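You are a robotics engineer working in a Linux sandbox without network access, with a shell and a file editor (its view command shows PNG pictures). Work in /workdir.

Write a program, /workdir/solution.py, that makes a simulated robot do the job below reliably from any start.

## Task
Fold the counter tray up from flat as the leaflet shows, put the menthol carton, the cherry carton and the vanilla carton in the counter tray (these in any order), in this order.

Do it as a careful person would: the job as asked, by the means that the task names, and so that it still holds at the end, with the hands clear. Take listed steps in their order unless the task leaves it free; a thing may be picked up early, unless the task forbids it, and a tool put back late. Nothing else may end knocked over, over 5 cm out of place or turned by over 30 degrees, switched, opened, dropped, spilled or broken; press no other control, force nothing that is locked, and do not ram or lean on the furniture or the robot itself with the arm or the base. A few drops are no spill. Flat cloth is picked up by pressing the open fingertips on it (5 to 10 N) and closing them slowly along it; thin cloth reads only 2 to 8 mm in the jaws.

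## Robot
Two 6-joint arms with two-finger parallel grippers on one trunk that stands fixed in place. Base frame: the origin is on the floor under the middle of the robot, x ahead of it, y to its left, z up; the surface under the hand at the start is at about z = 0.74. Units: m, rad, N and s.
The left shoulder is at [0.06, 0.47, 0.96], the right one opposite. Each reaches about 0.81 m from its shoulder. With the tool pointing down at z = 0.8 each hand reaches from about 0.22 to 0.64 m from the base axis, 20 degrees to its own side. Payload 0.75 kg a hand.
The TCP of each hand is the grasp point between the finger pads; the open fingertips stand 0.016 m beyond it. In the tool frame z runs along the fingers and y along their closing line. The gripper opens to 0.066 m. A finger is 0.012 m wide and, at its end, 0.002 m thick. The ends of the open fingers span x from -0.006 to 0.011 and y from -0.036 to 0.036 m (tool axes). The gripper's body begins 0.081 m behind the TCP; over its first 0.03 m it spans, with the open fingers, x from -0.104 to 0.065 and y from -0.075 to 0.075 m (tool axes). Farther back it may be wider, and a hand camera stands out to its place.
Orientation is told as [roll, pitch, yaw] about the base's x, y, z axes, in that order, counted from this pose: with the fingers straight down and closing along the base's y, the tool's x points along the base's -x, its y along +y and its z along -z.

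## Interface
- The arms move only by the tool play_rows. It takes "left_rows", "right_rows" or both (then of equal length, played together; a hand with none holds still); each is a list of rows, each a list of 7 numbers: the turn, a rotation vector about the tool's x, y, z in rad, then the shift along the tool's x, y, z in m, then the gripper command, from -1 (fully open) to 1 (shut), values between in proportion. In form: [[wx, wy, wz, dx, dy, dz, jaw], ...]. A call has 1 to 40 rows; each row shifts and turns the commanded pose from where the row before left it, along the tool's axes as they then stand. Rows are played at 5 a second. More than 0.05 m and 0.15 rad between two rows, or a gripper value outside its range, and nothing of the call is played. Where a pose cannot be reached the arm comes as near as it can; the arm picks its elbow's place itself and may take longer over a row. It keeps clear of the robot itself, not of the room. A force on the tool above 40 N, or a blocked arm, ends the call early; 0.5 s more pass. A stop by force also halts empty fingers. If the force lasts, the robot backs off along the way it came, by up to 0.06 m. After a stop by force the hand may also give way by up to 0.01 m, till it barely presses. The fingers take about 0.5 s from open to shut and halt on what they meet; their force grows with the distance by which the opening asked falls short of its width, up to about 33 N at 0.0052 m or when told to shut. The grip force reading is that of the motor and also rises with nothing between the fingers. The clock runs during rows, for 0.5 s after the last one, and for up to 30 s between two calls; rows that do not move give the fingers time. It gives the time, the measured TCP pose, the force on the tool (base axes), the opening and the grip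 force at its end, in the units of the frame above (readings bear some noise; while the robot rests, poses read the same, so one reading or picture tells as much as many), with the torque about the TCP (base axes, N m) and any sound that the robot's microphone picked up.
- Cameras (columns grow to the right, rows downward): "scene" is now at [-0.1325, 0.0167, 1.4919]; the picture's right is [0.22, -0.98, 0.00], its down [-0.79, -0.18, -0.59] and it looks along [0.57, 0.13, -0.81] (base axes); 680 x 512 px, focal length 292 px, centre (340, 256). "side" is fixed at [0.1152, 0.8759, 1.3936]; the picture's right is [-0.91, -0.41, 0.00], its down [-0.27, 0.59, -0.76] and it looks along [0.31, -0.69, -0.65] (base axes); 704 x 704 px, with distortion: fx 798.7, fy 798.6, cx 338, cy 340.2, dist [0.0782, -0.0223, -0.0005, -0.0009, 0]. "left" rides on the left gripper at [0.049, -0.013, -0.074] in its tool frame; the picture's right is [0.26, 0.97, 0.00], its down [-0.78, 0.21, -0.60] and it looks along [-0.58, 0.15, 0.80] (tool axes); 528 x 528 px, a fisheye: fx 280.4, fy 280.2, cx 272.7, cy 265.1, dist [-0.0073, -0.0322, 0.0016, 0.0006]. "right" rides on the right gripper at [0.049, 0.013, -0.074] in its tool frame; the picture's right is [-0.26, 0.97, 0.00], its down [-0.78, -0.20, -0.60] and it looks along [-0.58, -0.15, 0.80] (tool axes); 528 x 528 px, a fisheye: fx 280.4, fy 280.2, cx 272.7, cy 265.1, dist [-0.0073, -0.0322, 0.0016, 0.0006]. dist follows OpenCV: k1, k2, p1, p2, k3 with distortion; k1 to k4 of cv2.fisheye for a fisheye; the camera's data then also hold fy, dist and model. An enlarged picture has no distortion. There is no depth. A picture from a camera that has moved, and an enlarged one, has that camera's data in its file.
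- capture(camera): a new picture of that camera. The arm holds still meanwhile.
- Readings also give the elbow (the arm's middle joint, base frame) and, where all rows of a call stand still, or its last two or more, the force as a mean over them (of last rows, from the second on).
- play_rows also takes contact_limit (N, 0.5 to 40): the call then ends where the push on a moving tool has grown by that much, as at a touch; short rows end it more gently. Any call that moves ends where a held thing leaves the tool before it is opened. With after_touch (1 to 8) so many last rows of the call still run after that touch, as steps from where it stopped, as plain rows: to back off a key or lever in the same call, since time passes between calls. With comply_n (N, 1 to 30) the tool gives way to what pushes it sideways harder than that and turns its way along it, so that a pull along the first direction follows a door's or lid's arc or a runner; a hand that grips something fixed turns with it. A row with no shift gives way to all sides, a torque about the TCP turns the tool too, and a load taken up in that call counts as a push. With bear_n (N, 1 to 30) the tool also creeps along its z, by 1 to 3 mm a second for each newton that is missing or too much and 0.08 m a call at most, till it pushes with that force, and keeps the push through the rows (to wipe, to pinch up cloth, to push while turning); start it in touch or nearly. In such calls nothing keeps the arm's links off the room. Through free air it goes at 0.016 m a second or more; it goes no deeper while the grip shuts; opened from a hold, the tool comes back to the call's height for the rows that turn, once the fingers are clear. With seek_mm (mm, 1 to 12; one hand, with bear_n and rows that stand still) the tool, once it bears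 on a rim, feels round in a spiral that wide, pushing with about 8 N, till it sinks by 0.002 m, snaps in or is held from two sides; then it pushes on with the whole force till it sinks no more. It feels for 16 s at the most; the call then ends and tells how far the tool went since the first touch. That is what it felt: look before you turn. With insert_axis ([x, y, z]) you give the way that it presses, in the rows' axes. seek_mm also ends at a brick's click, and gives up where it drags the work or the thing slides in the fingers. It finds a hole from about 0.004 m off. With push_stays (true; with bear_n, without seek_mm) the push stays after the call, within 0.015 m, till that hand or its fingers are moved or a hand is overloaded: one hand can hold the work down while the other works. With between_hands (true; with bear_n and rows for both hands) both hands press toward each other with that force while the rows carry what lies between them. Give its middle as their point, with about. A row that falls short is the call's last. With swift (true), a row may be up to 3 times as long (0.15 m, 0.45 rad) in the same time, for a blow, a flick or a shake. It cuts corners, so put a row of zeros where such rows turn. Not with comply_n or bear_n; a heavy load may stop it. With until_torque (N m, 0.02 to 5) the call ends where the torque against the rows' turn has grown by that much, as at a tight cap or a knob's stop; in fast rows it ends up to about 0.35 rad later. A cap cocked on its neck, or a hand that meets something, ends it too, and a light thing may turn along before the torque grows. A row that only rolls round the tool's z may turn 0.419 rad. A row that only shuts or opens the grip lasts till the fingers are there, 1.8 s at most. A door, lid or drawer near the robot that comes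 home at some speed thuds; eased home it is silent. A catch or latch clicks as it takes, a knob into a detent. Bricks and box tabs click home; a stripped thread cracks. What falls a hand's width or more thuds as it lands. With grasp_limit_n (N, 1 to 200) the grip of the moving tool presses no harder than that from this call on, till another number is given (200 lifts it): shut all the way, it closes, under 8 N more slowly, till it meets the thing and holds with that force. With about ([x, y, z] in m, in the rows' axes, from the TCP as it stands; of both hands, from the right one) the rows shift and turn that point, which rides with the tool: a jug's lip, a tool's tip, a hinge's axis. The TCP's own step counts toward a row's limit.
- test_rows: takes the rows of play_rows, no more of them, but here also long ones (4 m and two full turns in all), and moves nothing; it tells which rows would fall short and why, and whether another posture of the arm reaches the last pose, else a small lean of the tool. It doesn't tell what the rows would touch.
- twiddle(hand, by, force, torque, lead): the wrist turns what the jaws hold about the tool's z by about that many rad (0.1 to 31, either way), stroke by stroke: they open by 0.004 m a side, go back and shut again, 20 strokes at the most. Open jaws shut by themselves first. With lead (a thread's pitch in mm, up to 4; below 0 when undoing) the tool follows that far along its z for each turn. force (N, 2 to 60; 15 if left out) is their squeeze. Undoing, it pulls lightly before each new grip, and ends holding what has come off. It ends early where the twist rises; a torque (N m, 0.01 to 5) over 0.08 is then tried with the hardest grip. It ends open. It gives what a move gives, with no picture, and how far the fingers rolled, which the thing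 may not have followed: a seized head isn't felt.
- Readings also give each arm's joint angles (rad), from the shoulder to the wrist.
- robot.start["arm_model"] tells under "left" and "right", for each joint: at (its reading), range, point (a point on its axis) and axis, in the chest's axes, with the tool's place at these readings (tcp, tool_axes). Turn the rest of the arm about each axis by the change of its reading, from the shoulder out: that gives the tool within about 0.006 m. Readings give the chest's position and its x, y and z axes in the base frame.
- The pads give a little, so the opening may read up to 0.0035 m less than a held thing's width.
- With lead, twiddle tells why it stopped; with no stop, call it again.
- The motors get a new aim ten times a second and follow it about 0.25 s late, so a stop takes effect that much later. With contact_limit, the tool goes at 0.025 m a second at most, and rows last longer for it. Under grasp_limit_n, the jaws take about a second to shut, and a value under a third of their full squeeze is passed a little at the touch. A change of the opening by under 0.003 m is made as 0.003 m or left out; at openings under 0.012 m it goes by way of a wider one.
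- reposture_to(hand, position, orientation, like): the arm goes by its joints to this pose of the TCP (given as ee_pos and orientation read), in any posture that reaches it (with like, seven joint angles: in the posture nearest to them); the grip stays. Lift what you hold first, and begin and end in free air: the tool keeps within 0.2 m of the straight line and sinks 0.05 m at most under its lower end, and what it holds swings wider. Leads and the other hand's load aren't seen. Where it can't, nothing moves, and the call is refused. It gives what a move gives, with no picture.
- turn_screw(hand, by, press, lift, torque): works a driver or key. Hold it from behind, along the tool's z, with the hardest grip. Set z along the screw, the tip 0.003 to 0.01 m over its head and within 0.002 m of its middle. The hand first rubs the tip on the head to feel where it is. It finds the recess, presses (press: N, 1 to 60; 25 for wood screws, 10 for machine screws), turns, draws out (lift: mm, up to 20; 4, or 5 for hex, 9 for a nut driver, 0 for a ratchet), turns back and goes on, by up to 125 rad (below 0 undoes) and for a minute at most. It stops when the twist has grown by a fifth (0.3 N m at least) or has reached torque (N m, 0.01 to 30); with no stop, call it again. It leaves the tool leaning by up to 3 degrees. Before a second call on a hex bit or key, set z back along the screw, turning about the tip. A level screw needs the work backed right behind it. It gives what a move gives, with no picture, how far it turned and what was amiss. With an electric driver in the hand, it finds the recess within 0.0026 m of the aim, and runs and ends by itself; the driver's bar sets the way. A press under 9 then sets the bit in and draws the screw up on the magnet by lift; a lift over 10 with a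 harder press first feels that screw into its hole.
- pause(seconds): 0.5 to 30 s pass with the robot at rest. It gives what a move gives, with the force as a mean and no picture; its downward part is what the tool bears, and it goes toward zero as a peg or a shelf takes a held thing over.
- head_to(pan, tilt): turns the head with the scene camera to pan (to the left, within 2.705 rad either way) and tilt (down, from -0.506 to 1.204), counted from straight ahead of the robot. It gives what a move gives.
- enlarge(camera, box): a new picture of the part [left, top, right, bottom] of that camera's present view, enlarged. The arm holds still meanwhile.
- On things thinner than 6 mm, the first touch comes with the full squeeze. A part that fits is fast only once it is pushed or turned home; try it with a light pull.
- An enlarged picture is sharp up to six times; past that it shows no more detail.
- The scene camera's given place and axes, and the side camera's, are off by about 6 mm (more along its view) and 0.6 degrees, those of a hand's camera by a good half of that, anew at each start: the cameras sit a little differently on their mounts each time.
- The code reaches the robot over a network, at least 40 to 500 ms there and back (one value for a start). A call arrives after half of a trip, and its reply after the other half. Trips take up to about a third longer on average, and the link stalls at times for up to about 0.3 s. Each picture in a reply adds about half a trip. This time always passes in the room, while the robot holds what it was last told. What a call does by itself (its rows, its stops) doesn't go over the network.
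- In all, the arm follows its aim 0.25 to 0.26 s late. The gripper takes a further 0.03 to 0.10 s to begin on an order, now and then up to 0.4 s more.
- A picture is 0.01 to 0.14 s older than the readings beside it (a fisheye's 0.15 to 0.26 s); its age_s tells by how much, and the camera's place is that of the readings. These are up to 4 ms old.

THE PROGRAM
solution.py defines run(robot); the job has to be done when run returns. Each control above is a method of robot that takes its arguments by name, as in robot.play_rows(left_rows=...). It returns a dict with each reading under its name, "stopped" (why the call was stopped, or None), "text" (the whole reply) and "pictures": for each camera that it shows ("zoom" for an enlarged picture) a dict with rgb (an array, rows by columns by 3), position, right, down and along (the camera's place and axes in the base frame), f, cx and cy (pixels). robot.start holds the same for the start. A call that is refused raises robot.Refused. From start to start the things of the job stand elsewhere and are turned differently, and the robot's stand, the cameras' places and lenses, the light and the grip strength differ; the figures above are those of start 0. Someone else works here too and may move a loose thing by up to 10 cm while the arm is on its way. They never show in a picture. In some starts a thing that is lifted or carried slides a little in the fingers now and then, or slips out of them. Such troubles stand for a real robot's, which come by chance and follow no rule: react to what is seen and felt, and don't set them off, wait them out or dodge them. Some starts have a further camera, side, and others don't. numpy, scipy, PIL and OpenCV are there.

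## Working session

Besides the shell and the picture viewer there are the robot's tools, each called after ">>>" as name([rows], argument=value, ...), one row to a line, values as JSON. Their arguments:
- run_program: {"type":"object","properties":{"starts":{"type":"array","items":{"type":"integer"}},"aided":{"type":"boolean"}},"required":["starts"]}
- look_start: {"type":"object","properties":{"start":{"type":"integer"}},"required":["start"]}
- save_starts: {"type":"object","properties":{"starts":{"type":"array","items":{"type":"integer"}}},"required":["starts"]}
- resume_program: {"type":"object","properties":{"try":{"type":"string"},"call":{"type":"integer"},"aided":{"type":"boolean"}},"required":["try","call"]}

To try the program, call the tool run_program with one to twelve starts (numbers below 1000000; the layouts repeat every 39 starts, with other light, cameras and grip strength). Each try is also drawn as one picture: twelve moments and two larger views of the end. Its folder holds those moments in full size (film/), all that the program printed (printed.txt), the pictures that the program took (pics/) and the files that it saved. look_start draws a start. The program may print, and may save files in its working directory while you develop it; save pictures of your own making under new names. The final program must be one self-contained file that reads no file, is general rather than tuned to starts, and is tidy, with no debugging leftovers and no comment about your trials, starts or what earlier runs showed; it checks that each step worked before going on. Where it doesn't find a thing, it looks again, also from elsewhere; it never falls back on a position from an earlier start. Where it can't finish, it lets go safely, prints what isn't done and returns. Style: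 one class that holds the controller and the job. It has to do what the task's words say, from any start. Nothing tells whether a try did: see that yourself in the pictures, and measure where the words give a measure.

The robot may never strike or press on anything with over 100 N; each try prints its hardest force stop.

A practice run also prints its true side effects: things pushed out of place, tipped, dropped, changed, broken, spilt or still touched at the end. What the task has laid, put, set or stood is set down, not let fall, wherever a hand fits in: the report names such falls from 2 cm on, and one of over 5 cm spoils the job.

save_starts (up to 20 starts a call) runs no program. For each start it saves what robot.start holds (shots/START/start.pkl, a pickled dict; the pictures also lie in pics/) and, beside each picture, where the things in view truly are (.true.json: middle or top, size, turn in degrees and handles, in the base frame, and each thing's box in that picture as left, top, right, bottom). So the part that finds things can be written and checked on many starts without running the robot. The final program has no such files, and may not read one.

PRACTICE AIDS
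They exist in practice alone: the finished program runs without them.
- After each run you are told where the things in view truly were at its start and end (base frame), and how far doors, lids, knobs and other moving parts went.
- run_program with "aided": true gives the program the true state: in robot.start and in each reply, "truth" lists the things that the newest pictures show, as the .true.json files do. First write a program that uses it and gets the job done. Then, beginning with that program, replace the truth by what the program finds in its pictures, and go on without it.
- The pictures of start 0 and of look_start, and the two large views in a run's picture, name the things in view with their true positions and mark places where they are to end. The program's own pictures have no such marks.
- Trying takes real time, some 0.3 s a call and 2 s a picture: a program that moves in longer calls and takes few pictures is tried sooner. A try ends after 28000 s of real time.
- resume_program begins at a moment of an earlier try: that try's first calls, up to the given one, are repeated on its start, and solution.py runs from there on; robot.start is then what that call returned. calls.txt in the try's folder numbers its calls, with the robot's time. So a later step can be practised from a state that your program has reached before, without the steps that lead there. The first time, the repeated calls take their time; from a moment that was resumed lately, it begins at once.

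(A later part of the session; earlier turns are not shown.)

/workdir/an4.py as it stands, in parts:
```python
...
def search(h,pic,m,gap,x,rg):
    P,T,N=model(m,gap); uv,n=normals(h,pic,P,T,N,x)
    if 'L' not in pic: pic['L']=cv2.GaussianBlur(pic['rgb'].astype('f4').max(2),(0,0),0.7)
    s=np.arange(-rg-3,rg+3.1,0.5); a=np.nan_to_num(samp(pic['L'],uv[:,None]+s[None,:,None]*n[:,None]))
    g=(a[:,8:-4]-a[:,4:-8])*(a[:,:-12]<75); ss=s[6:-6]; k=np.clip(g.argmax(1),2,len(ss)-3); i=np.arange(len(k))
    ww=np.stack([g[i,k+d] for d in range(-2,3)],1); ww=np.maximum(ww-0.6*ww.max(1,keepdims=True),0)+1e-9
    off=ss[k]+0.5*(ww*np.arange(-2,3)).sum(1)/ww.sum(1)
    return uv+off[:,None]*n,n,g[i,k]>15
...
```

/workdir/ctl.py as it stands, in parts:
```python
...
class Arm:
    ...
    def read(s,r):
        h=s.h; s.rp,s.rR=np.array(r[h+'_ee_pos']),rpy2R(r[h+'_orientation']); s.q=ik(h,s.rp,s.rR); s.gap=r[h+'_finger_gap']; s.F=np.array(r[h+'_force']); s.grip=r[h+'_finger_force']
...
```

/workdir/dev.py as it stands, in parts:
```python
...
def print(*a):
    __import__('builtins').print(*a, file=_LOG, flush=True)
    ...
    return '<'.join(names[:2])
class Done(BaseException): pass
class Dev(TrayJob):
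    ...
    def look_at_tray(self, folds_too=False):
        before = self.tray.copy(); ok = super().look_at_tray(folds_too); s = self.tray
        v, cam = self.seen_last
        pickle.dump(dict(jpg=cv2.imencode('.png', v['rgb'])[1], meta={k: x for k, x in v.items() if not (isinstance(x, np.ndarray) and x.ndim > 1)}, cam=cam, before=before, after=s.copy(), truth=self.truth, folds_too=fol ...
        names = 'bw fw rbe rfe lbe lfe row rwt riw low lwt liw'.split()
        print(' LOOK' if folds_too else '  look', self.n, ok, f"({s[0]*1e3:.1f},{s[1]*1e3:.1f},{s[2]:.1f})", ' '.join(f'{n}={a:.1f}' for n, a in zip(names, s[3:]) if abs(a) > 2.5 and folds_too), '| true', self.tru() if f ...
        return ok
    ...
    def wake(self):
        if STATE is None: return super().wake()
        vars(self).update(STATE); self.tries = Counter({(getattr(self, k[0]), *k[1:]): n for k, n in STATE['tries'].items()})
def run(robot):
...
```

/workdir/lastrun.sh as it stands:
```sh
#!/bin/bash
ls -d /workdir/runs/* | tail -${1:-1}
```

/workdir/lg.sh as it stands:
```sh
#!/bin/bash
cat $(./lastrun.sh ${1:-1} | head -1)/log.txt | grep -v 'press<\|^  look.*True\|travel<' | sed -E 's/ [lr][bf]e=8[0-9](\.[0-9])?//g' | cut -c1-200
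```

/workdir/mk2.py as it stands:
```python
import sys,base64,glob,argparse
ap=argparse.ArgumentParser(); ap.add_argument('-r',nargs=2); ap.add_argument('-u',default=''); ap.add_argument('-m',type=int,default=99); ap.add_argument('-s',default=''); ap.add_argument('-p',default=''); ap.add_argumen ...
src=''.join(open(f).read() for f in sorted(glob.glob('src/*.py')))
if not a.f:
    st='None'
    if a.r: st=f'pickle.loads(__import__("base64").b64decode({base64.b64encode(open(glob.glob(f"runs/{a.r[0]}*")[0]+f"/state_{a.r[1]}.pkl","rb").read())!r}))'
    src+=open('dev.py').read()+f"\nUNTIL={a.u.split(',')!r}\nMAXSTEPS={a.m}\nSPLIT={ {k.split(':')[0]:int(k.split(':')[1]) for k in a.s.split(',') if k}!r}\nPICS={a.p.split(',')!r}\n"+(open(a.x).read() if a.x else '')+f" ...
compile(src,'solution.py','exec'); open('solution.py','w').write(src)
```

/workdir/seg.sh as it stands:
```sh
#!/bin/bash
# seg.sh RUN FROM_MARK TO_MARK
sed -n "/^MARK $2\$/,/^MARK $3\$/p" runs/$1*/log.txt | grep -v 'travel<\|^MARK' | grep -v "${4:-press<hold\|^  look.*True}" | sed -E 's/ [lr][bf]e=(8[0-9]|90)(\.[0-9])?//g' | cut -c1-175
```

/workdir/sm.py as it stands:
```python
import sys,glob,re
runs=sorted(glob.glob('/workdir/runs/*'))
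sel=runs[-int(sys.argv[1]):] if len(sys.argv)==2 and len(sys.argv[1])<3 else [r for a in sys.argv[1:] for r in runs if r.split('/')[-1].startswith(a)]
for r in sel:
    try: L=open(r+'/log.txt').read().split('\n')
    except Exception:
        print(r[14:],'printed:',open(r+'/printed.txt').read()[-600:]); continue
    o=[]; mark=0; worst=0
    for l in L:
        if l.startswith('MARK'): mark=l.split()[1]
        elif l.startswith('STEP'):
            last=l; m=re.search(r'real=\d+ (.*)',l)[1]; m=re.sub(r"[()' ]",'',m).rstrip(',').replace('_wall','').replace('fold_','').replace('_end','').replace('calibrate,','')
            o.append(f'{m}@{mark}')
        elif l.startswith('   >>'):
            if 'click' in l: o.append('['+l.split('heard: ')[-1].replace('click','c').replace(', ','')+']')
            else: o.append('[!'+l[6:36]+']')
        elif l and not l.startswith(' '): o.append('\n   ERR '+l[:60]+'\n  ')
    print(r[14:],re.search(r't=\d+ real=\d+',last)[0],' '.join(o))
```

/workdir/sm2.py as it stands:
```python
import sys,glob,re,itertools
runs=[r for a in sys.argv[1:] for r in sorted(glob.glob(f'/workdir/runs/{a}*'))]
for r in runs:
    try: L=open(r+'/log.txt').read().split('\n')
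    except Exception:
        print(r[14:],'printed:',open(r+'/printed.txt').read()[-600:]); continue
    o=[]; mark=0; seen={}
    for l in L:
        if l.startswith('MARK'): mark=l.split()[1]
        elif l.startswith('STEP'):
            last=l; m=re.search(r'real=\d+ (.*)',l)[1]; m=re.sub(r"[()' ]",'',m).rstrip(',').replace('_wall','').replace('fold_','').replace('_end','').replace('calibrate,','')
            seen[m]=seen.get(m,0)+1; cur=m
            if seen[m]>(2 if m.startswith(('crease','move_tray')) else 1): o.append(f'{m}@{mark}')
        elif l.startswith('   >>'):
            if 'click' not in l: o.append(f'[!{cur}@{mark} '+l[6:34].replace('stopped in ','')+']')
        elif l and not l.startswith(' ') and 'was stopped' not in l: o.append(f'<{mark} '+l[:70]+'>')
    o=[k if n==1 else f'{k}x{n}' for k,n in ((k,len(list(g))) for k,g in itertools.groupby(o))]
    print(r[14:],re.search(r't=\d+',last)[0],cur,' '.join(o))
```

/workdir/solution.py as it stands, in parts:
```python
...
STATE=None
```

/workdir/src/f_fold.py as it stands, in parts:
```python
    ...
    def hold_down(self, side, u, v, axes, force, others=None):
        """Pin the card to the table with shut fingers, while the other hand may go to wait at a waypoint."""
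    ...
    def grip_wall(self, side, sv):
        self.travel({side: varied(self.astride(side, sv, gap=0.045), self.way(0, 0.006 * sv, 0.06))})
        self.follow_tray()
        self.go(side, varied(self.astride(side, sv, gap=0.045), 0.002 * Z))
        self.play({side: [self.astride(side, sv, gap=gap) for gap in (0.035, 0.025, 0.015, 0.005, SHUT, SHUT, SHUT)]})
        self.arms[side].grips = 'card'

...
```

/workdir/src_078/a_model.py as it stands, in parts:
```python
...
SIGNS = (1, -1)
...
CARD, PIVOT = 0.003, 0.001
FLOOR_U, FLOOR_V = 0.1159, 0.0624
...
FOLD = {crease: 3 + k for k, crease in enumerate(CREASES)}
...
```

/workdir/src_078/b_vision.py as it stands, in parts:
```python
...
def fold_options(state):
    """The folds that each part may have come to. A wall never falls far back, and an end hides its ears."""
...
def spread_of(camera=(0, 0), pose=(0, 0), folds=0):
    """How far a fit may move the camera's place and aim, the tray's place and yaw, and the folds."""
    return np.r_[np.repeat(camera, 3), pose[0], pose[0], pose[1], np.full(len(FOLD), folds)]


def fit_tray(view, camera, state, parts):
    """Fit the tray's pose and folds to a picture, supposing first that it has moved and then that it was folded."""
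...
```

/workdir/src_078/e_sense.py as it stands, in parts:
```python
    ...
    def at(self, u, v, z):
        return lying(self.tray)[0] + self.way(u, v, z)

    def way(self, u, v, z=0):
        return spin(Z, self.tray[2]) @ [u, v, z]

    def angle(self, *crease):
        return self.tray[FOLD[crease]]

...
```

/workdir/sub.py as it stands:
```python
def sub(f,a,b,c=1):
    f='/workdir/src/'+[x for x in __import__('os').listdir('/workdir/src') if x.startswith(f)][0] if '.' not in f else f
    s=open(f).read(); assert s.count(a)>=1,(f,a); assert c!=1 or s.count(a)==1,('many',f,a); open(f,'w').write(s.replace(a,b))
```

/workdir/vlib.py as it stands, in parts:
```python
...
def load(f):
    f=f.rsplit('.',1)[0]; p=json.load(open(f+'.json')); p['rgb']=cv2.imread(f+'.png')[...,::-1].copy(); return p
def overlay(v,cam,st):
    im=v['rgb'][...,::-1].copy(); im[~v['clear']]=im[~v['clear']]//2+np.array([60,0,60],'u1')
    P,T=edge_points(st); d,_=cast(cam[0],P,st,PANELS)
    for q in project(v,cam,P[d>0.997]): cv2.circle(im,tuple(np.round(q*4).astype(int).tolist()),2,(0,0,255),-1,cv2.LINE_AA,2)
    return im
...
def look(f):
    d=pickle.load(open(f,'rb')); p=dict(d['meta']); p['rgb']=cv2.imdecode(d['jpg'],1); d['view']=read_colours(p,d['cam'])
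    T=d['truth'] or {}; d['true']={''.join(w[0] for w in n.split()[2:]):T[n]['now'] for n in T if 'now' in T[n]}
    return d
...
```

```bash
cd /workdir; grep -n 'cartons' runs/080_start14/log.txt | head -3 | cut -c1-170; ./seg.sh 080_start14 124 216 'press<hold\|^  look.*True\|lift<' | cut -c1-150 | head -48
```

```text
3:  cartons m(442,203,7) c(332,-387,48) v(484,-315,163) unseen [] stand [ 56.6 -21.2  51.8  18.8] bench None
19:  cartons m(442,212,8) c(342,-383,48) v(497,-309,164) unseen [] stand [ 57.8 -20.4  52.6  20.8] bench [390.   0.  98.]
32:  cartons m(492,271,0) c(342,-383,48) v(497,-309,164) unseen [] stand [ 57.8 -20.4  52.6  20.8] bench [390.   0.  98.]
 LOOK 129 True (386.9,-2.6,99.3) fw=8.2 | true (381,-4,99,t0) bw=8
STEP 129 t=202 real=153 ('raise_near_wall',)
  136 go<raise_near_wall r@[-60,119,9] e[-0.7  0.3  0.8] F[1,2,3] g40 
  137 raise_near_wall<attempt r@[-50,37,100] e[-0.5  0.7 -0.4] F[0,7,-4] g41 (401,-3,99,t46) bw=45 fw=4 low=2 row=2
  138 raise_near_wall<attempt r@[-60,37,104] e[-2.4  0.2 -5.1] F[3,3,0] g2 (399,-3,99,t44) bw=44 fw=3 low=2 row=2
  139 raise_near_wall<attempt r@[-60,53,85] e[-1.6  0.6 -1.8] F[1,0,3] g2 (392,-4,99,t36) bw=36 low=2
  141 go<raise_near_wall l@[200,-77,187] e[ 1.  -0.5 -0.9] F[10,-6,-1] g0 
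  142 raise_near_wall<attempt r@[-60,51,15] e[-0.6 -1.3 -3.7] F[-13,-10,6] g2 (385,-6,98,t0) bw=23 fw=130
  143 raise_near_wall<attempt r@[-60,68,19] e[2.7 4.4 2.7] F[5,7,-5] g24 (384,-8,98,t0) bw=23 fw=66
  144 go<raise_near_wall r@[-60,89,75] e[-0.2  1.5 -0.8] F[4,7,-4] g24 
 LOOK 149 True (387.9,-6.9,98.6) bw=67.1 fw=44.1 rfe=-3.5 lfe=30.4 row=3.9 low=3.6 lwt=-5.0 | true (384,-8,98,t0) bw=23 fw=66
STEP 149 t=248 real=196 ('scoop_wall', -1)
  159 go<work_wall l@[20,-110,29] e[ 0.6 -0.  -0.1] F[-8,9,4] g52 
  160 scoop_wall<attempt l@[20,-103,29] e[-0.7  0.6  0.3] F[-9,8,4] g48 r@[-31,-23,7] e[ 0.3 -0.5 -2.4] F[4,2,22] g0 (384,-8,98,t0) bw=22 fw=66
 LOOK 166 True (387.5,-7.4,98.6) bw=67.3 fw=43.3 lfe=31.4 row=4.3 rwt=-2.7 low=6.2 lwt=-8.1 liw=-2.5 | true (384,-8,98,t0) bw=22 fw=66
STEP 166 t=289 real=230 ('scoop_wall', -1)
  176 go<work_wall l@[20,-110,28] e[-0.1  0.6 -0.3] F[-9,7,3] g53 
  177 scoop_wall<attempt l@[20,-103,29] e[-1.3 -0.4  0.1] F[-10,8,3] g49 r@[-31,-20,6] e[ 1.1 -0.3 -1.1] F[13,11,23] g0 (384,-9,98,t0) bw=21 fw=66
 LOOK 183 True (385.2,-9.3,98.4) bw=67.6 fw=41.3 lfe=32.9 row=5.6 rwt=-4.7 riw=-2.9 low=7.3 lwt=-9.5 liw=-2.6 | true (382,-10,98,t0) bw=21 fw=65
STEP 183 t=327 real=265 ('scoop_wall', -1)
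  192 go<work_wall l@[20,-112,26] e[1.2 0.1 1.2] F[-9,8,2] g55 
  193 scoop_wall<attempt l@[20,-103,29] e[ 0.2 -0.5 -0.9] F[-10,8,2] g49 r@[-32,-19,5] e[-0.2 -0.6 -0.6] F[8,6,22] g0 (383,-10,98,t0) bw=21 fw=65
 LOOK 199 True (386.8,-10.3,98.2) bw=64.7 fw=56.8 lfe=14.2 | true (381,-12,98,t0) bw=21 fw=65
STEP 199 t=364 real=293 ('crease_wall', -1)
  208 go<work_wall r@[-20,-103,28] e[-1.6 -0.9 -0.6] F[-13,-10,2] g0 
  209 crease_wall<attempt r@[-20,-24,31] e[-12.1  -2.8 -18.5] F[4,1,1] g0 (381,-12,98,t0) bw=21 fw=65
  210 crease_wall<attempt r@[-20,-87,39] e[ 1.  -0.4 -0.8] F[-13,-10,2] g0 (381,-12,98,t0) bw=21 fw=65
  211 crease_wall<attempt r@[-20,-24,31] e[-13.5  -4.8 -21.2] F[0,-2,2] g0 (381,-12,98,t0) bw=21 fw=65
  212 crease_wall<attempt r@[-20,-87,39] e[ 1.2 -0.9 -0.3] F[-13,-10,1] g0 (381,-11,98,t0) bw=21 fw=65
  213 crease_wall<attempt r@[-20,-24,31] e[-15.9  -6.1 -24.5] F[0,0,3] g0 (380,-11,98,t0) bw=21 fw=65
  214 crease_wall<attempt r@[-20,-87,39] e[-0.1 -0.8 -0.4] F[-10,-8,2] g0 (380,-11,98,t0) bw=21 fw=65
  215 go<crease_wall r@[-60,-87,99] e[ 0.6 -0.   0.1] F[11,8,-3] g0 
```

```bash
cd /workdir; cat vlib.py vt.py
```

```text
exec(open('/workdir/src/a_model.py').read()); exec(open('/workdir/src/b_vision.py').read()); exec(open('/workdir/src/c_arm.py').read())
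import pickle,json,glob,time,sys
np.set_printoptions(precision=1,suppress=True,linewidth=200)
def load(f):
    f=f.rsplit('.',1)[0]; p=json.load(open(f+'.json')); p['rgb']=cv2.imread(f+'.png')[...,::-1].copy(); return p
def overlay(v,cam,st):
    im=v['rgb'][...,::-1].copy(); im[~v['clear']]=im[~v['clear']]//2+np.array([60,0,60],'u1')
    P,T=edge_points(st); d,_=cast(cam[0],P,st,PANELS)
    for q in project(v,cam,P[d>0.997]): cv2.circle(im,tuple(np.round(q*4).astype(int).tolist()),2,(0,0,255),-1,cv2.LINE_AA,2)
    return im
PARTS=[c for c in CREASES if c[0] in('wall','ear','outer')]
NAMES='bw fw rbe rfe lbe lfe row rwt riw low lwt liw'.split()
def look(f):
    d=pickle.load(open(f,'rb')); p=dict(d['meta']); p['rgb']=cv2.imdecode(d['jpg'],1); d['view']=read_colours(p,d['cam'])
    T=d['truth'] or {}; d['true']={''.join(w[0] for w in n.split()[2:]):T[n]['now'] for n in T if 'now' in T[n]}
    return d
def show(s): return f"({s[0]*1e3:.1f},{s[1]*1e3:.1f},{s[2]:.1f}) "+' '.join(f'{n}={a:.1f}' for n,a in zip(NAMES,s[3:]) if abs(a)>2.5)
from vlib import *
from multiprocessing import Pool
def one(f):
    d=look(f)
    if not d['folds_too'] or 'squared' not in d['done']: return None
    t=time.process_time(); fit=fit_tray(d['view'],d['cam'],d['before'],fold_options(d['before']))
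    return f"{f[5:8]}/{f.split('_')[-1][:-4]} {time.process_time()-t:.1f}s {fit.count} {fit.share:.2f} {show(fit.state)} | "+' '.join(f"{n}={d['true'][n]}" for n in NAMES if abs(d['true'].get(n,0))>2)
if __name__=='__main__':
    fs=[f for a in sys.argv[1:] for f in sorted(glob.glob(f"runs/{a.split('/')[0]}_*/look_{(a+'/*').split('/')[1]}.pkl"),key=lambda f:int(f.split('_')[-1][:-4]))]
    for o in Pool(4).imap(one,fs):
        if o: print(o)
```

```bash
cd /workdir; cat > vo.py <<'EOF'
from vlib import *
ims=[]
for a in sys.argv[1:]:
    r,n=a.split('/'); d=look(f'runs/{r}/look_{n}.pkl'); v=d['view']
    im=overlay(v,d['cam'],d['after']); t=v['rgb'][...,::-1].copy(); t[v['teal']]=t[v['teal']]//2+np.array([0,120,0],'u1')
    ims.append(np.hstack([im,t]))
im=np.vstack(ims); k=min(1,1300/im.shape[1]); cv2.imwrite('v/a.png',cv2.resize(im,None,fx=k,fy=k,interpolation=cv2.INTER_AREA))
EOF
python3 vo.py 080_start14/149
```

```text
(no output)
```

View /workdir/v/a.png

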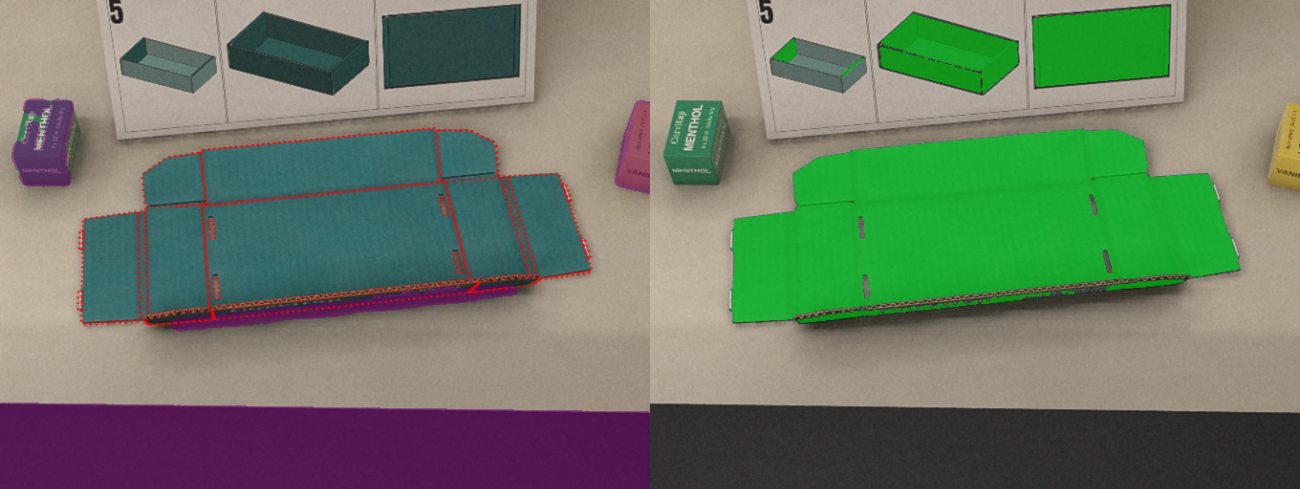

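```bash
cd /workdir; cat > ed4.py <<'EOF'
from sub import sub
sub('b_', '''def fit_tray(view, camera, state, parts):
    """Fit the tray's pose and folds to a picture, supposing first that it has moved and then that it was folded."""
    fits = []
''', '''def fit_tray(view, camera, state, loose, refolded):
    """Fit the tray's pose and its loose creases to a picture: once as if it had moved, once as if it had been folded."""
    parts = {part: options for part, options in fold_options(state).items() if refolded and part in loose}
    fits, free = [], np.array([crease in loose for crease in FOLD])
''')
sub('b_', "spread_of(pose=(0.01, 3), folds=1)", "spread_of(pose=(0.01, 3), folds=1 * free)")
sub('b_', "spread_of(pose=(0.005, 2), folds=3)", "spread_of(pose=(0.005, 2), folds=3 * free)")
sub('e_', '''        folding = 'squared' in self.done and 'folded' not in self.done
        parts, centre = fold_options(self.tray) if folds_too and folding else {}, self.tray
''', '''        centre = self.tray
''')
sub('e_', "self.tray[3:]], parts)", "self.tray[3:]], self.loose, folds_too)")
sub('e_', '''        self.tray = fit.state
        if not folding:
            self.tray[3:] = 90 * ('folded' in self.done)
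        self.last_view = view, camera
''', '''        self.tray, self.last_view = fit.state, (view, camera)
''')
sub('d_', "        self.cartons, self.unseen = {}, []\n", "        self.loose = set()  # the creases that may stand at any angle: worked on, and not yet locked\n        self.cartons, self.unseen = {}, []\n")
sub('f_', '''        side, other, u = -1, 1, -0.06

        def beside(z):''', '''        side, other, u = -1, 1, -0.06
        self.loose.add(('wall', -1))

        def beside(z):''')
sub('f_', '''        start = np.clip(self.angle('wall', -1) - 3, 3, 25)
''', '''        start = np.clip(self.angle('wall', -1) - 3, 3, 17)
        self.loose.add(('wall', 1))
''')
sub('f_', '''        start = max(self.angle('wall', sv) - 4, 8)
''', '''        start = np.clip(self.angle('wall', sv) - 4, 8, 17)
''')
sub('f_', '''        wall = self.angle('wall', sv)
        start, rounds''', '''        self.loose.update(('ear', su, sv) for su in SIGNS)
        wall = self.angle('wall', sv)
        start, rounds''')
sub('f_', '''        side, out = su, self.way(su, 0)
        self.grip_wall(-side, 1)
''', '''        side, out = su, self.way(su, 0)
        self.loose.update((name, su) for name in ('outer', 'top', 'inner'))
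        self.grip_wall(-side, 1)
''')
sub('g_', '''        if self.angle('wall', 1) < 12 or not self.tries[self.raise_near_wall,]:
''', '''        if self.angle('wall', 1) < 12:
''')
sub('g_', '''            self.done.add('folded')
''', '''            self.done.add('folded')
            self.tray[3:], self.loose = 90, set()
''')
EOF
python3 ed4.py
python3 - <<'EOF'
s=open('/workdir/dev.py').read()
s=s.replace("done=set(self.done))","done=set(self.done), loose=set(self.loose))")
s=s.replace("vars(self).update(STATE);","vars(self).update(STATE); self.loose = STATE.get('loose', loose_of(STATE['tries'], STATE['done']));")
s=s.replace("class Done(","""def loose_of(T, done):
    L = set()
    if 'folded' in done: return L
    if T.get(('crack',)): L.add(('wall', -1))
    if T.get(('raise_near_wall',)): L.add(('wall', 1))
    for s in SIGNS:
        if T.get(('crease_wall', s)): L |= {('ear', u, s) for u in SIGNS}
        if T.get(('raise_end', s)): L |= {(n, s) for n in ('outer', 'top', 'inner')}
    return L
class Done(""")
open('/workdir/dev.py','w').write(s)
EOF
cat > vt2.py <<'EOF'
from vlib import *
from multiprocessing import Pool
import re,os
exec(re.search(r'def loose_of.*?return L\nclass',open('dev.py').read(),re.S)[0][:-5])
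def num(f): return int(f.split('_')[-1][:-4])
def one(f):
    d=pickle.load(open(f,'rb'))
    if not d['folds_too'] or 'squared' not in d['done']: return None
    S=pickle.load(open(max((g for g in glob.glob(os.path.dirname(f)+'/state_*.pkl') if num(g)<=num(f)),key=num),'rb'))
    L=loose_of(S['tries'],S['done'])
    if not L or ('ear',1,-1) in L and S['tries'].get(('crease_wall',-1))>1 or ('ear',1,1) in L: return None
    d=look(f); b=d['before'].copy(); T=d['true']
    for c,k in FOLD.items():
        if c not in L: b[k]=0
    if S['tries'].get(('scoop_wall',-1)) and b[4]>30 and '14' in f: b[4]=22
    fit=fit_tray(d['view'],d['cam'],b,L,True); flip=[t for t in [d['truth']['counter tray']['yaw']]][0]<0
    return f[14:].split('/')[0], num(f), f"{T['bw' if flip else 'fw']:.0f}:{d['after'][4]:.0f}>{fit.state[4]:.0f}"
if __name__=='__main__':
    fs=[f for r in sorted(glob.glob('runs/080*')) for f in sorted(glob.glob(r+'/look_*.pkl'),key=num)]
    last=None
    for o in Pool(2).imap(one,fs):
        if o:
            if o[0]!=last: print('\n'+o[0],end=' '); last=o[0]
            print(o[2],end=' ')
EOF
time python3 vt2.py
```

```text
0 8:7>7 22:20>22 48:52>51 84:86>85 
1 8:8>8 23:22>23 23:54>23 23:54>55 
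11 9:7>7 24:20>22 23:20>22 48:53>51 84:87>85 
13 9:9>9 23:20>22 48:50>50 85:87>86 
14 8:8>7 23:44>23 22:43>22 21:41>21 21:57>21 21:57>57 
17 9:8>8 23:20>22 47:52>51 84:86>85 
19 9:8>8 22:19>22 48:52>51 85:87>85 
25 6:4>5 22:21>20 46:52>51 85:87>86 
26 9:9>8 8:8>8 7:6>6 7:6>7 7:7>7 8:8>8 8:8>8 7:7>7 7:6>6 7:7>7 8:8>8 8:8>8 8:8>8 
31 9:8>7 23:22>21 50:51>52 85:86>85 
32 8:7>7 22:20>22 23:20>22 48:52>52 84:87>85 
5 0:-1>0 9:8>8 22:20>22 22:20>22 48:51>49 84:86>85 
real	0m25.247s
user	0m48.720s
sys	0m0.487s
```

```bash
cd /workdir; ./seg.sh 080_start1/ 142 159 '^  look.*True\|lift<' 2>/dev/null | head -1 >/dev/null; sed -i 's|runs/$1\*/log.txt|runs/$1/log.txt|' seg.sh; ./seg.sh 080_start1 142 170 '^  look.*True\|lift<' | cut -c1-140| head -9; ./seg.sh 080_start32 130 148 '^  look.*True\|lift<' | cut -c1-140 | head -10; ./seg.sh 080_start19 386 433 'press<\|^  look.*True\|lift<\|go<' | cut -c1-200 | sed -n '1,1p;/roll_end/,$p' | head -12;  ./seg.sh 080_start25 394 450 'press<\|^  look.*True\|lift<\|go<' | cut -c1-200 | grep -v '^roll_end\|>>' | head -14
```

```text
 LOOK 147 True (393.5,0.2,88.5) bw=66.3 fw=22.4 rfe=2.8 | true (384,-1,89,t0) bw=23 fw=67
STEP 147 t=269 real=200 ('scoop_wall', -1)
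  150 press<hold_down r@[-30,-20,15] e[-3.6  0.6 -1.6] F[-4,-4,2] g0 
  151 press<hold_down r@[-30,-20,6] e[-3.3  1.1  0.2] F[-8,-7,6] g0 (384,-1,89,t0) bw=23 fw=67
  152 press<hold_down r@[-29,-17,6] e[ 0.2 -0.2 -0.2] F[1,1,16] g0 (384,-1,89,t0) bw=23 fw=67
  153 press<hold_down r@[-29,-17,6] e[ 0.3 -0.4 -0.2] F[4,4,21] g0 (384,-1,89,t0) bw=23 fw=67
  156 go<work_wall l@[20,-120,10] e[-1.6  2.4 -0.8] F[-10,9,3] g60 
   >> stopped in row 7 (right hand): the force on the tool passed its limit at 40 N (the readings are from after the stop); the commanded po
  157 scoop_wall<attempt l@[15,-76,23] e[0. 0. 0.] F[-9,9,2] g52 r@[-30,-16,6] e[0. 0. 0.] F[-1,-1,0] g0 (379,-1,89,t0) bw=31 fw=67
 LOOK 135 True (398.2,4.8,89.4) bw=65.6 fw=19.8 rwt=3.0 | true (396,3,89,t0) bw=22 fw=67
STEP 135 t=240 real=202 ('scoop_wall', -1)
  138 press<hold_down r@[-30,-20,15] e[-0.2 -0.6  0.2] F[-5,-5,4] g0 
  139 press<hold_down r@[-30,-20,6] e[-0.5  0.1  0.4] F[-7,-8,6] g0 (396,4,89,t0) bw=22 fw=67
  140 press<hold_down r@[-30,-19,6] e[-0.  -0.1 -0.5] F[10,10,17] g0 (396,3,89,t0) bw=22 fw=67
  141 press<hold_down r@[-30,-19,6] e[-0.2 -0.4 -0.7] F[9,10,20] g0 (396,3,89,t0) bw=22 fw=67
  142 press<hold_down r@[-30,-19,6] e[-0.2 -0.4 -0.8] F[7,9,22] g0 (396,3,89,t0) bw=22 fw=67
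  145 go<work_wall l@[20,-121,9] e[ 0.7  1.7 -1. ] F[-9,8,3] g60 
   >> stopped in row 9 (right hand): the force on the tool passed its limit at 40 N (the readings are from after the stop); the commanded po
  146 scoop_wall<attempt l@[15,-72,32] e[0. 0. 0.] F[-5,5,1] g45 r@[-30,-18,6] e[0. 0. 0.] F[0,1,0] g0 (388,3,91,t0) bw=33 fw=66
 LOOK 399 True (392.5,-8.0,86.8) bw=87.3 fw=87.4 row=35.6 riw=3.4 lwt=3.9 | true (388,-7,87,t0) bw=86 fw=88 low=38
STEP 399 t=897 real=651 ('roll_end', 1)
  409 roll_end<attempt l@[92,0,13] e[ 1.  -3.   3.7] F[5,-9,-2] g60 (387,-8,87,t0) bw=86 fw=88 liw=56 low=90 lwt=99
  410 roll_end<attempt l@[138,-2,19] e[0. 0. 0.] F[0,0,0] g60 r@[-17,-3,6] e[0. 0. 0.] F[-1,-2,0] g0 (388,-4,87,t0) bw=86 fw=87 liw=101 low=90 lwt=78
 LOOK 417 True (391.5,-4.6,87.4) bw=86.5 fw=87.5 row=89.3 rwt=91.0 riw=78.2 lwt=4.2 | true (387,-3,87,t0) bw=86 fw=87 liw=100 low=90 lwt=79
STEP 417 t=943 real=682 ('roll_end', 1)
  427 roll_end<attempt l@[107,0,22] e[ 0.9  0.1 -4.4] F[8,-28,-16] g63 r@[-14,-2,6] e[-1.6 -2.  -0.8] F[1,17,25] g0 (385,-4,88,t0) bw=87 fw=88 liw=100 low=90 lwt=81
  428 roll_end<attempt l@[135,-1,14] e[0. 0. 0.] F[1,-1,-1] g60 r@[-16,-1,6] e[0. 0. 0.] F[-2,-1,1] g0 (383,-3,88,t0) bw=88 fw=88 liw=98 low=90 lwt=81
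 LOOK 435 True (387.0,-2.9,88.3) bw=86.8 fw=88.9 row=89.3 rwt=91.1 riw=78.3 lwt=4.5 | true (382,-2,88,t0) bw=88 fw=88 liw=98 low=90 lwt=81
STEP 435 t=988 real=714 ('roll_end', 1)
  445 roll_end<attempt l@[107,0,22] e[ 1.2 -0.4 -2.2] F[8,-25,-16] g63 r@[-15,0,6] e[-1.2 -1.7 -0.6] F[4,18,24] g0 (381,-2,89,t0) bw=88 fw=88 liw=99 low=90 lwt=82
  446 roll_end<attempt l@[97,-1,16] e[-0.9 -0.8 -0.1] F[-6,8,2] g60 r@[-15,0,6] e[-1.1 -1.7 -0.5] F[-1,-4,23] g0 (381,-2,89,t0) bw=88 fw=88 liw=97 low=90 lwt=82
 LOOK 452 True (386.3,-2.8,88.8) bw=87.1 fw=89.2 row=89.3 rwt=94.1 riw=78.9 lwt=4.8 | true (382,-2,89,t0) bw=88 fw=88 liw=97 low=90 lwt=82
STEP 452 t=1030 real=744 ('seat_end', 1)
```

```bash
cd /workdir; python3 sm.py 080_start19 | cut -c330-520; n=$(grep -B2 "STEP.*roll_end" runs/080_start19/log.txt | grep MARK | head -1 | cut -d' ' -f2); ./seg.sh 080_start19 $n 433 'press<\|^  look.*True\|go<' | cut -c1-210 | head -9; python3 mk2.py -r 080_start32 130 -s scoop_wall:2 -m 1
```

```text
ft hand):] 
















 LOOK 456 True (401.6,-5.1,84.9) bw=86.3 fw=88.5 row=50.1 rwt=72.2 riw=-3.7 lwt=3.5 | true (395,-4,85,t0) bw=87 fw=87 riw=3 row=50 rwt=66
STEP 456 t=1022 real=784 ('roll_end', 1)
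   >> stopped in row 19 (left hand): the force on the tool passed its limit at 40 N (the readings are from after the stop); the commanded pose is now the measured one
  466 roll_end<attempt l@[106,-3,63] e[0. 0. 0.] F[4,-1,6] g60 (397,-7,84,t0) bw=87 fw=87 riw=-9 row=52 rwt=118
roll_end: the move was stopped (stopped in row 19 (left hand): the force on the tool passed its limit at 40 N (the readings are from after the stop); the commanded pose is now
  467 lift<recover l@[106,-3,145] e[-1.1  1.7 -3.4] F[0,0,-5] g60 (397,-7,84,t0) bw=87 fw=87 riw=2 row=50 rwt=68
  468 lift<recover r@[-19,-1,89] e[ 0.1 -0.9 -4.3] F[0,0,-4] g0 (397,-7,84,t0) bw=87 fw=87 riw=2 row=50 rwt=68
 LOOK 473 True (403.2,-8.3,83.4) bw=86.3 fw=88.4 row=50.1 rwt=77.6 riw=-8.3 lwt=3.8 | true (397,-7,84,t0) bw=87 fw=87 riw=2 row=50 rwt=68
STEP 473 t=1062 real=811 ('move_tray',)
```

>>> resume_program(try="080_start32", call=130, aided=true)

```text
start 32: the program ran to its end; ended at 287 s after 32 calls; force stops 0; side effects: none; picture: runs/081_start32/film.png
truly, at the start (base frame, m): counter tray middle [0.449, 0.042, 0.741], turned -93.0 degrees; menthol carton middle [0.436, 0.339, 0.762], turned -152.0 degrees; counter tray inside top [0.453, 0.042, 0.743], turned -93.0 degrees; cherry carton middle [0.539, -0.28, 0.762], turned 152.0 degrees; vanilla carton middle [0.345, -0.265, 0.762], turned 62.0 degrees; counter tray left front ear middle [0.368, 0.185, 0.741], turned to 0.0 degrees (shut 90.0, open 0.0); counter tray left outer wall middle [0.455, 0.184, 0.741], turned to 0.0 degrees (shut 90.0, open 0.0); counter tray left wall top middle [0.457, 0.214, 0.741], turned to 0.0 degrees (shut 90.0, open 0.0); counter tray left inner wall middle [0.458, 0.243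, 0.741], turned to 0.0 degrees (shut 90.0, open 0.0); counter tray front wall middle [0.361, 0.046, 0.741], turned to 0.0 degrees (shut 90.0, open 0.0); counter tray left back ear middle [0.542, 0.177, 0.741], turned to 0.0 degrees (shut 90.0, open 0.0); counter tray right inner wall middle [0.44, -0.16, 0.741], turned to 0.0 degrees (shut 90.0, open 0.0); counter tray right wall top middle [0.441, -0.13, 0.741], turned to 0.0 degrees (shut 90.0, open 0.0); counter tray right front ear middle [0.356, -0.094, 0.741], turned to 0.0 degrees (shut 90.0, open 0.0); counter tray right outer wall middle [0.443, -0.101, 0.741], turned to 0.0 degrees (shut 90.0, open 0.0); counter tray back wall middle [0.537, 0.038, 0.741], turned to 0.0 degrees (shut 90.0, open 0.0)
truly, at the end (base frame, m): counter tray middle [0.395, 0.001, 0.741], turned -91.0 degrees; menthol carton middle [0.436, 0.339, 0.762], turned -152.0 degrees; counter tray inside top [0.399, 0.001, 0.743], turned -91.0 degrees; cherry carton middle [0.539, -0.28, 0.762], turned 152.0 degrees; vanilla carton middle [0.37, -0.333, 0.762], turned -1.0 degrees; counter tray left inner wall middle [0.397, 0.202, 0.742], turned to -0.0 degrees (shut 90.0, open 0.0); counter tray right inner wall middle [0.392, -0.201, 0.742], turned to -0.0 degrees (shut 90.0, open 0.0); counter tray left wall top middle [0.397, 0.173, 0.742], turned to 0.5 degrees (shut 90.0, open 0.0); counter tray right wall top middle [0.393, -0.172, 0.742], turned to 0.7 degrees (shut 90.0, open 0.0); counter tray left front ear middle [0.325, 0.141, 0.765], turned to -0.2 degrees (shut 90.0, open 0.0); counter tray right front ear middle [0.322, -0.138, 0.765], turned to -0.2 degrees (shut 90.0, open 0.0); counter tray left outer wall middle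 [0.397, 0.143, 0.742], turned to 0.1 degrees (shut 90.0, open 0.0); counter tray right outer wall middle [0.393, -0.142, 0.742], turned to 0.3 degrees (shut 90.0, open 0.0); counter tray left back ear middle [0.474, 0.139, 0.761], turned to 0.4 degrees (shut 90.0, open 0.0); counter tray right back ear middle [0.47, -0.14, 0.761], turned to 0.1 degrees (shut 90.0, open 0.0)
truly, parts that move: counter tray left front ear turns from 90 (shut) to 0 (open) degrees: 0 at the start, -0.2 to 0.1 on the way, -0.2 at the end; counter tray left outer wall turns from 90 (shut) to 0 (open) degrees: 0 at the start, -0.1 to 2.6 on the way, 0.1 at the end; counter tray left wall top turns from 90 (shut) to 0 (open) degrees: 0 at the start, 0 to 0.5 on the way, 0.5 at the end; counter tray left inner wall turns from 90 (shut) to 0 (open) degrees: 0 at the start, 0 to 0 on the way, -0 at the end; counter tray front wall turns from 90 (shut) to 0 (open) degrees: 0 at the start, 0 to 131.5 on the way, 66.8 at the end; counter tray left back ear turns from 90 (shut) to 0 (open) degrees: 0 at the start, 0 to 0.4 on the way, 0.4 at the end; counter tray right inner wall turns from 90 (shut) to 0 (open) degrees: 0 at the start, 0 to 0 on the way, -0 at the end; counter tray right wall top turns from 90 (shut) to 0 (open) degrees: 0 at the start, 0 to 0.7 on the way, 0.7 at the end
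```

```bash
cd /workdir; ./lg.sh | cut -c1-160 | grep -v '^MARK' | sed 's/scoop_wall<attempt//' | head -16
```

```text
 LOOK 135 True (397.1,4.8,89.4) bw=66.7 fw=23.0 | true (396,3,89,t0) bw=22 fw=67
STEP 135 t=240 real=4 ('scoop_wall', -1)
  144 go<work_wall l@[20,-121,10] e[1.  1.9 1.5] F[-9,7,2] g60 
  145  l@[20,-113,7] e[-5.2 -5.4  4. ] F[10,-8,-5] g60 r@[-30,-19,6] e[-0.6 -1.1 -0.5] F[-7,0,17] g0 (396,2,89,t0) bw=22 fw=67
  146  l@[20,-111,10] e[-5.5 -6.9  4.9] F[13,-7,-4] g60 r@[-30,-19,6] e[-0.5 -1.3 -0.6] F[-5,2,19] g0 (396,2,89,t0) bw=27 fw=67
  147  l@[20,-107,19] e[-5.4 -7.3  4.3] F[14,-8,-6] g57 r@[-30,-19,6] e[-0.4 -1.2 -0.6] F[-6,1,22] g0 (396,2,89,t0) bw=37 fw=67
  148  l@[20,-100,27] e[-5.2 -7.3  3.5] F[14,-8,-6] g49 r@[-30,-19,6] e[-0.4 -1.2 -0.6] F[-6,1,21] g0 (396,2,89,t0) bw=47 fw=67
  149  l@[20,-92,34] e[-4.8 -7.1  3.5] F[16,-11,-5] g40 r@[-30,-19,6] e[-0.5 -1.2 -0.6] F[-6,0,21] g0 (396,2,89,t0) bw=59 fw=67
  150  l@[20,-82,38] e[-4.  -7.3  3.3] F[15,-11,-5] g31 r@[-30,-19,6] e[-0.4 -1.2 -0.6] F[-5,1,21] g0 (396,2,89,t0) bw=69 fw=67
  151  l@[20,-72,41] e[-3.3 -7.5  3.3] F[12,-9,-5] g31 r@[-30,-19,6] e[-0.4 -1.2 -0.6] F[-4,1,22] g0 (396,2,89,t0) bw=79 fw=67
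  152  l@[20,-62,45] e[-4.9 -7.4  1.2] F[15,-10,-4] g31 r@[-30,-19,6] e[-0.4 -1.2 -0.6] F[-5,1,20] g0 (396,2,89,t0) bw=93 fw=67
  153  l@[20,-53,45] e[-4.3 -6.1  0.9] F[14,-10,-3] g31 r@[-30,-19,6] e[-0.4 -1.2 -0.6] F[-6,0,22] g0 (396,2,89,t0) bw=104 fw=67
  154  l@[20,-69,46] e[ 2.1 -1.1  3.8] F[-7,6,2] g31 r@[-30,-19,6] e[-0.5 -1.1 -0.6] F[9,8,24] g0 (396,2,89,t0) bw=78 fw=67
  155  l@[20,-88,40] e[ 0.8 -0.5  2.6] F[-8,7,2] g34 r@[-30,-19,6] e[-0.6 -1.1 -0.6] F[7,8,24] g0 (396,2,89,t0) bw=58 fw=67
  156  l@[20,-103,29] e[-1.2 -0.6  1.7] F[-9,7,3] g49 r@[-30,-19,6] e[-0.6 -1.1 -0.6] F[8,8,23] g0 (396,2,89,t0) bw=51 fw=67
  157 lift<scoop_wall l@[20,-103,111] e[ 1.2 -0.3 -0.1] F[-1,1,-4] g49 r@[-30,-19,88] e[-0.5 -2.2 -1.1] F[-1,0,-5] g0 (395,1,89,t0) bw=51 fw=67
```

```bash
cd /workdir; cat > ed5.py <<'EOF'
from sub import sub
sub('f_', "self.hold_down(-side, -0.03 * side, sv * hold_v", "self.hold_down(-side, -0.032 * side, sv * hold_v")
sub('f_', "return self.at(0.02 * side, sv * FLOOR_V, CARD / 2)", "return self.at(0.028 * side, sv * FLOOR_V, CARD / 2)")
EOF
python3 ed5.py; grep -n "STEP.*\(roll_end\|raise_end\|set_wall\)" runs/080_start19/log.txt | head -4; awk '/STEP.*raise_end/{p=1} p' runs/080_start19/log.txt | grep -v 'press<\|^  look.*True\|go<\|travel<\|MARK\|lift<\|grip_wall<\|raise_end<' | cut -c1-215 | head -11
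```

```text
314:STEP 373 t=822 real=643 ('raise_end', 1)
332:STEP 392 t=865 real=671 ('set_wall', -1)
342:STEP 403 t=891 real=690 ('roll_end', 1)
357:STEP 421 t=939 real=725 ('roll_end', 1)
STEP 373 t=822 real=643 ('raise_end', 1)
  386 release_wall<raise_end r@[-30,63,20] e[ 1.5 -2.1  0.3] F[2,3,-3] g45 (389,-2,88,t0) bw=88 fw=76 lbe=85 lfe=87 rbe=84 rfe=86 row=39
 LOOK 392 True (394.9,-3.6,87.3) bw=87.8 fw=77.6 rbe=83.7 rfe=86.1 lbe=85.4 lfe=87.1 row=36.1 rwt=3.0 riw=3.5 | true (389,-2,88,t0) bw=88 fw=76 lbe=85 lfe=87 rbe=84 rfe=86 row=39
STEP 392 t=865 real=671 ('set_wall', -1)
  397 release_wall<set_wall r@[-30,-63,20] e[-1.   1.  -2.8] F[4,4,-4] g45 (389,-3,88,t0) bw=88 fw=88 lbe=85 lfe=87 rbe=84 rfe=86 row=39
 LOOK 403 True (395.8,-4.0,87.4) bw=87.8 fw=89.0 rbe=83.5 rfe=85.9 lbe=85.4 lfe=87.0 row=36.0 rwt=2.7 riw=3.6 lwt=2.7 | true (389,-3,88,t0) bw=88 fw=88 lbe=85 lfe=87 rbe=84 rfe=86 row=39
STEP 403 t=891 real=690 ('roll_end', 1)
  413 roll_end<attempt l@[92,0,13] e[ 0.7 -3.9  5. ] F[7,-9,-3] g60 (389,-3,88,t0) bw=87 fw=88 lbe=85 lfe=87 rbe=90 rfe=90 riw=53 row=90 rwt=99
  414 roll_end<attempt l@[107,0,22] e[ 2.5 -6.2  9.9] F[5,-24,-6] g63 r@[-17,-4,7] e[-0.2 -1.9 -0.6] F[-1,14,24] g0 (389,-3,88,t0) bw=87 fw=88 lbe=85 lfe=87 rbe=89 rfe=89 riw=68 row=89 rwt=93
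  415 roll_end<attempt l@[91,-3,28] e[ 0.8 -2.7  2.6] F[-6,8,3] g60 r@[-17,-4,7] e[-0.  -1.7 -0.5] F[-4,-6,25] g0 (390,-3,88,t0) bw=87 fw=88 lbe=85 lfe=87 rbe=89 rfe=89 riw=54 row=88 rwt=88
 LOOK 421 True (395.9,0.0,87.5) bw=86.7 fw=88.9 rbe=83.2 rfe=86.1 lbe=85.3 lfe=87.0 row=49.9 rwt=79.8 riw=11.2 lwt=3.3 | true (390,1,88,t0) bw=87 fw=88 lbe=85 lfe=87 rbe=85 rfe=87 riw=37 row=50 rwt=56
```

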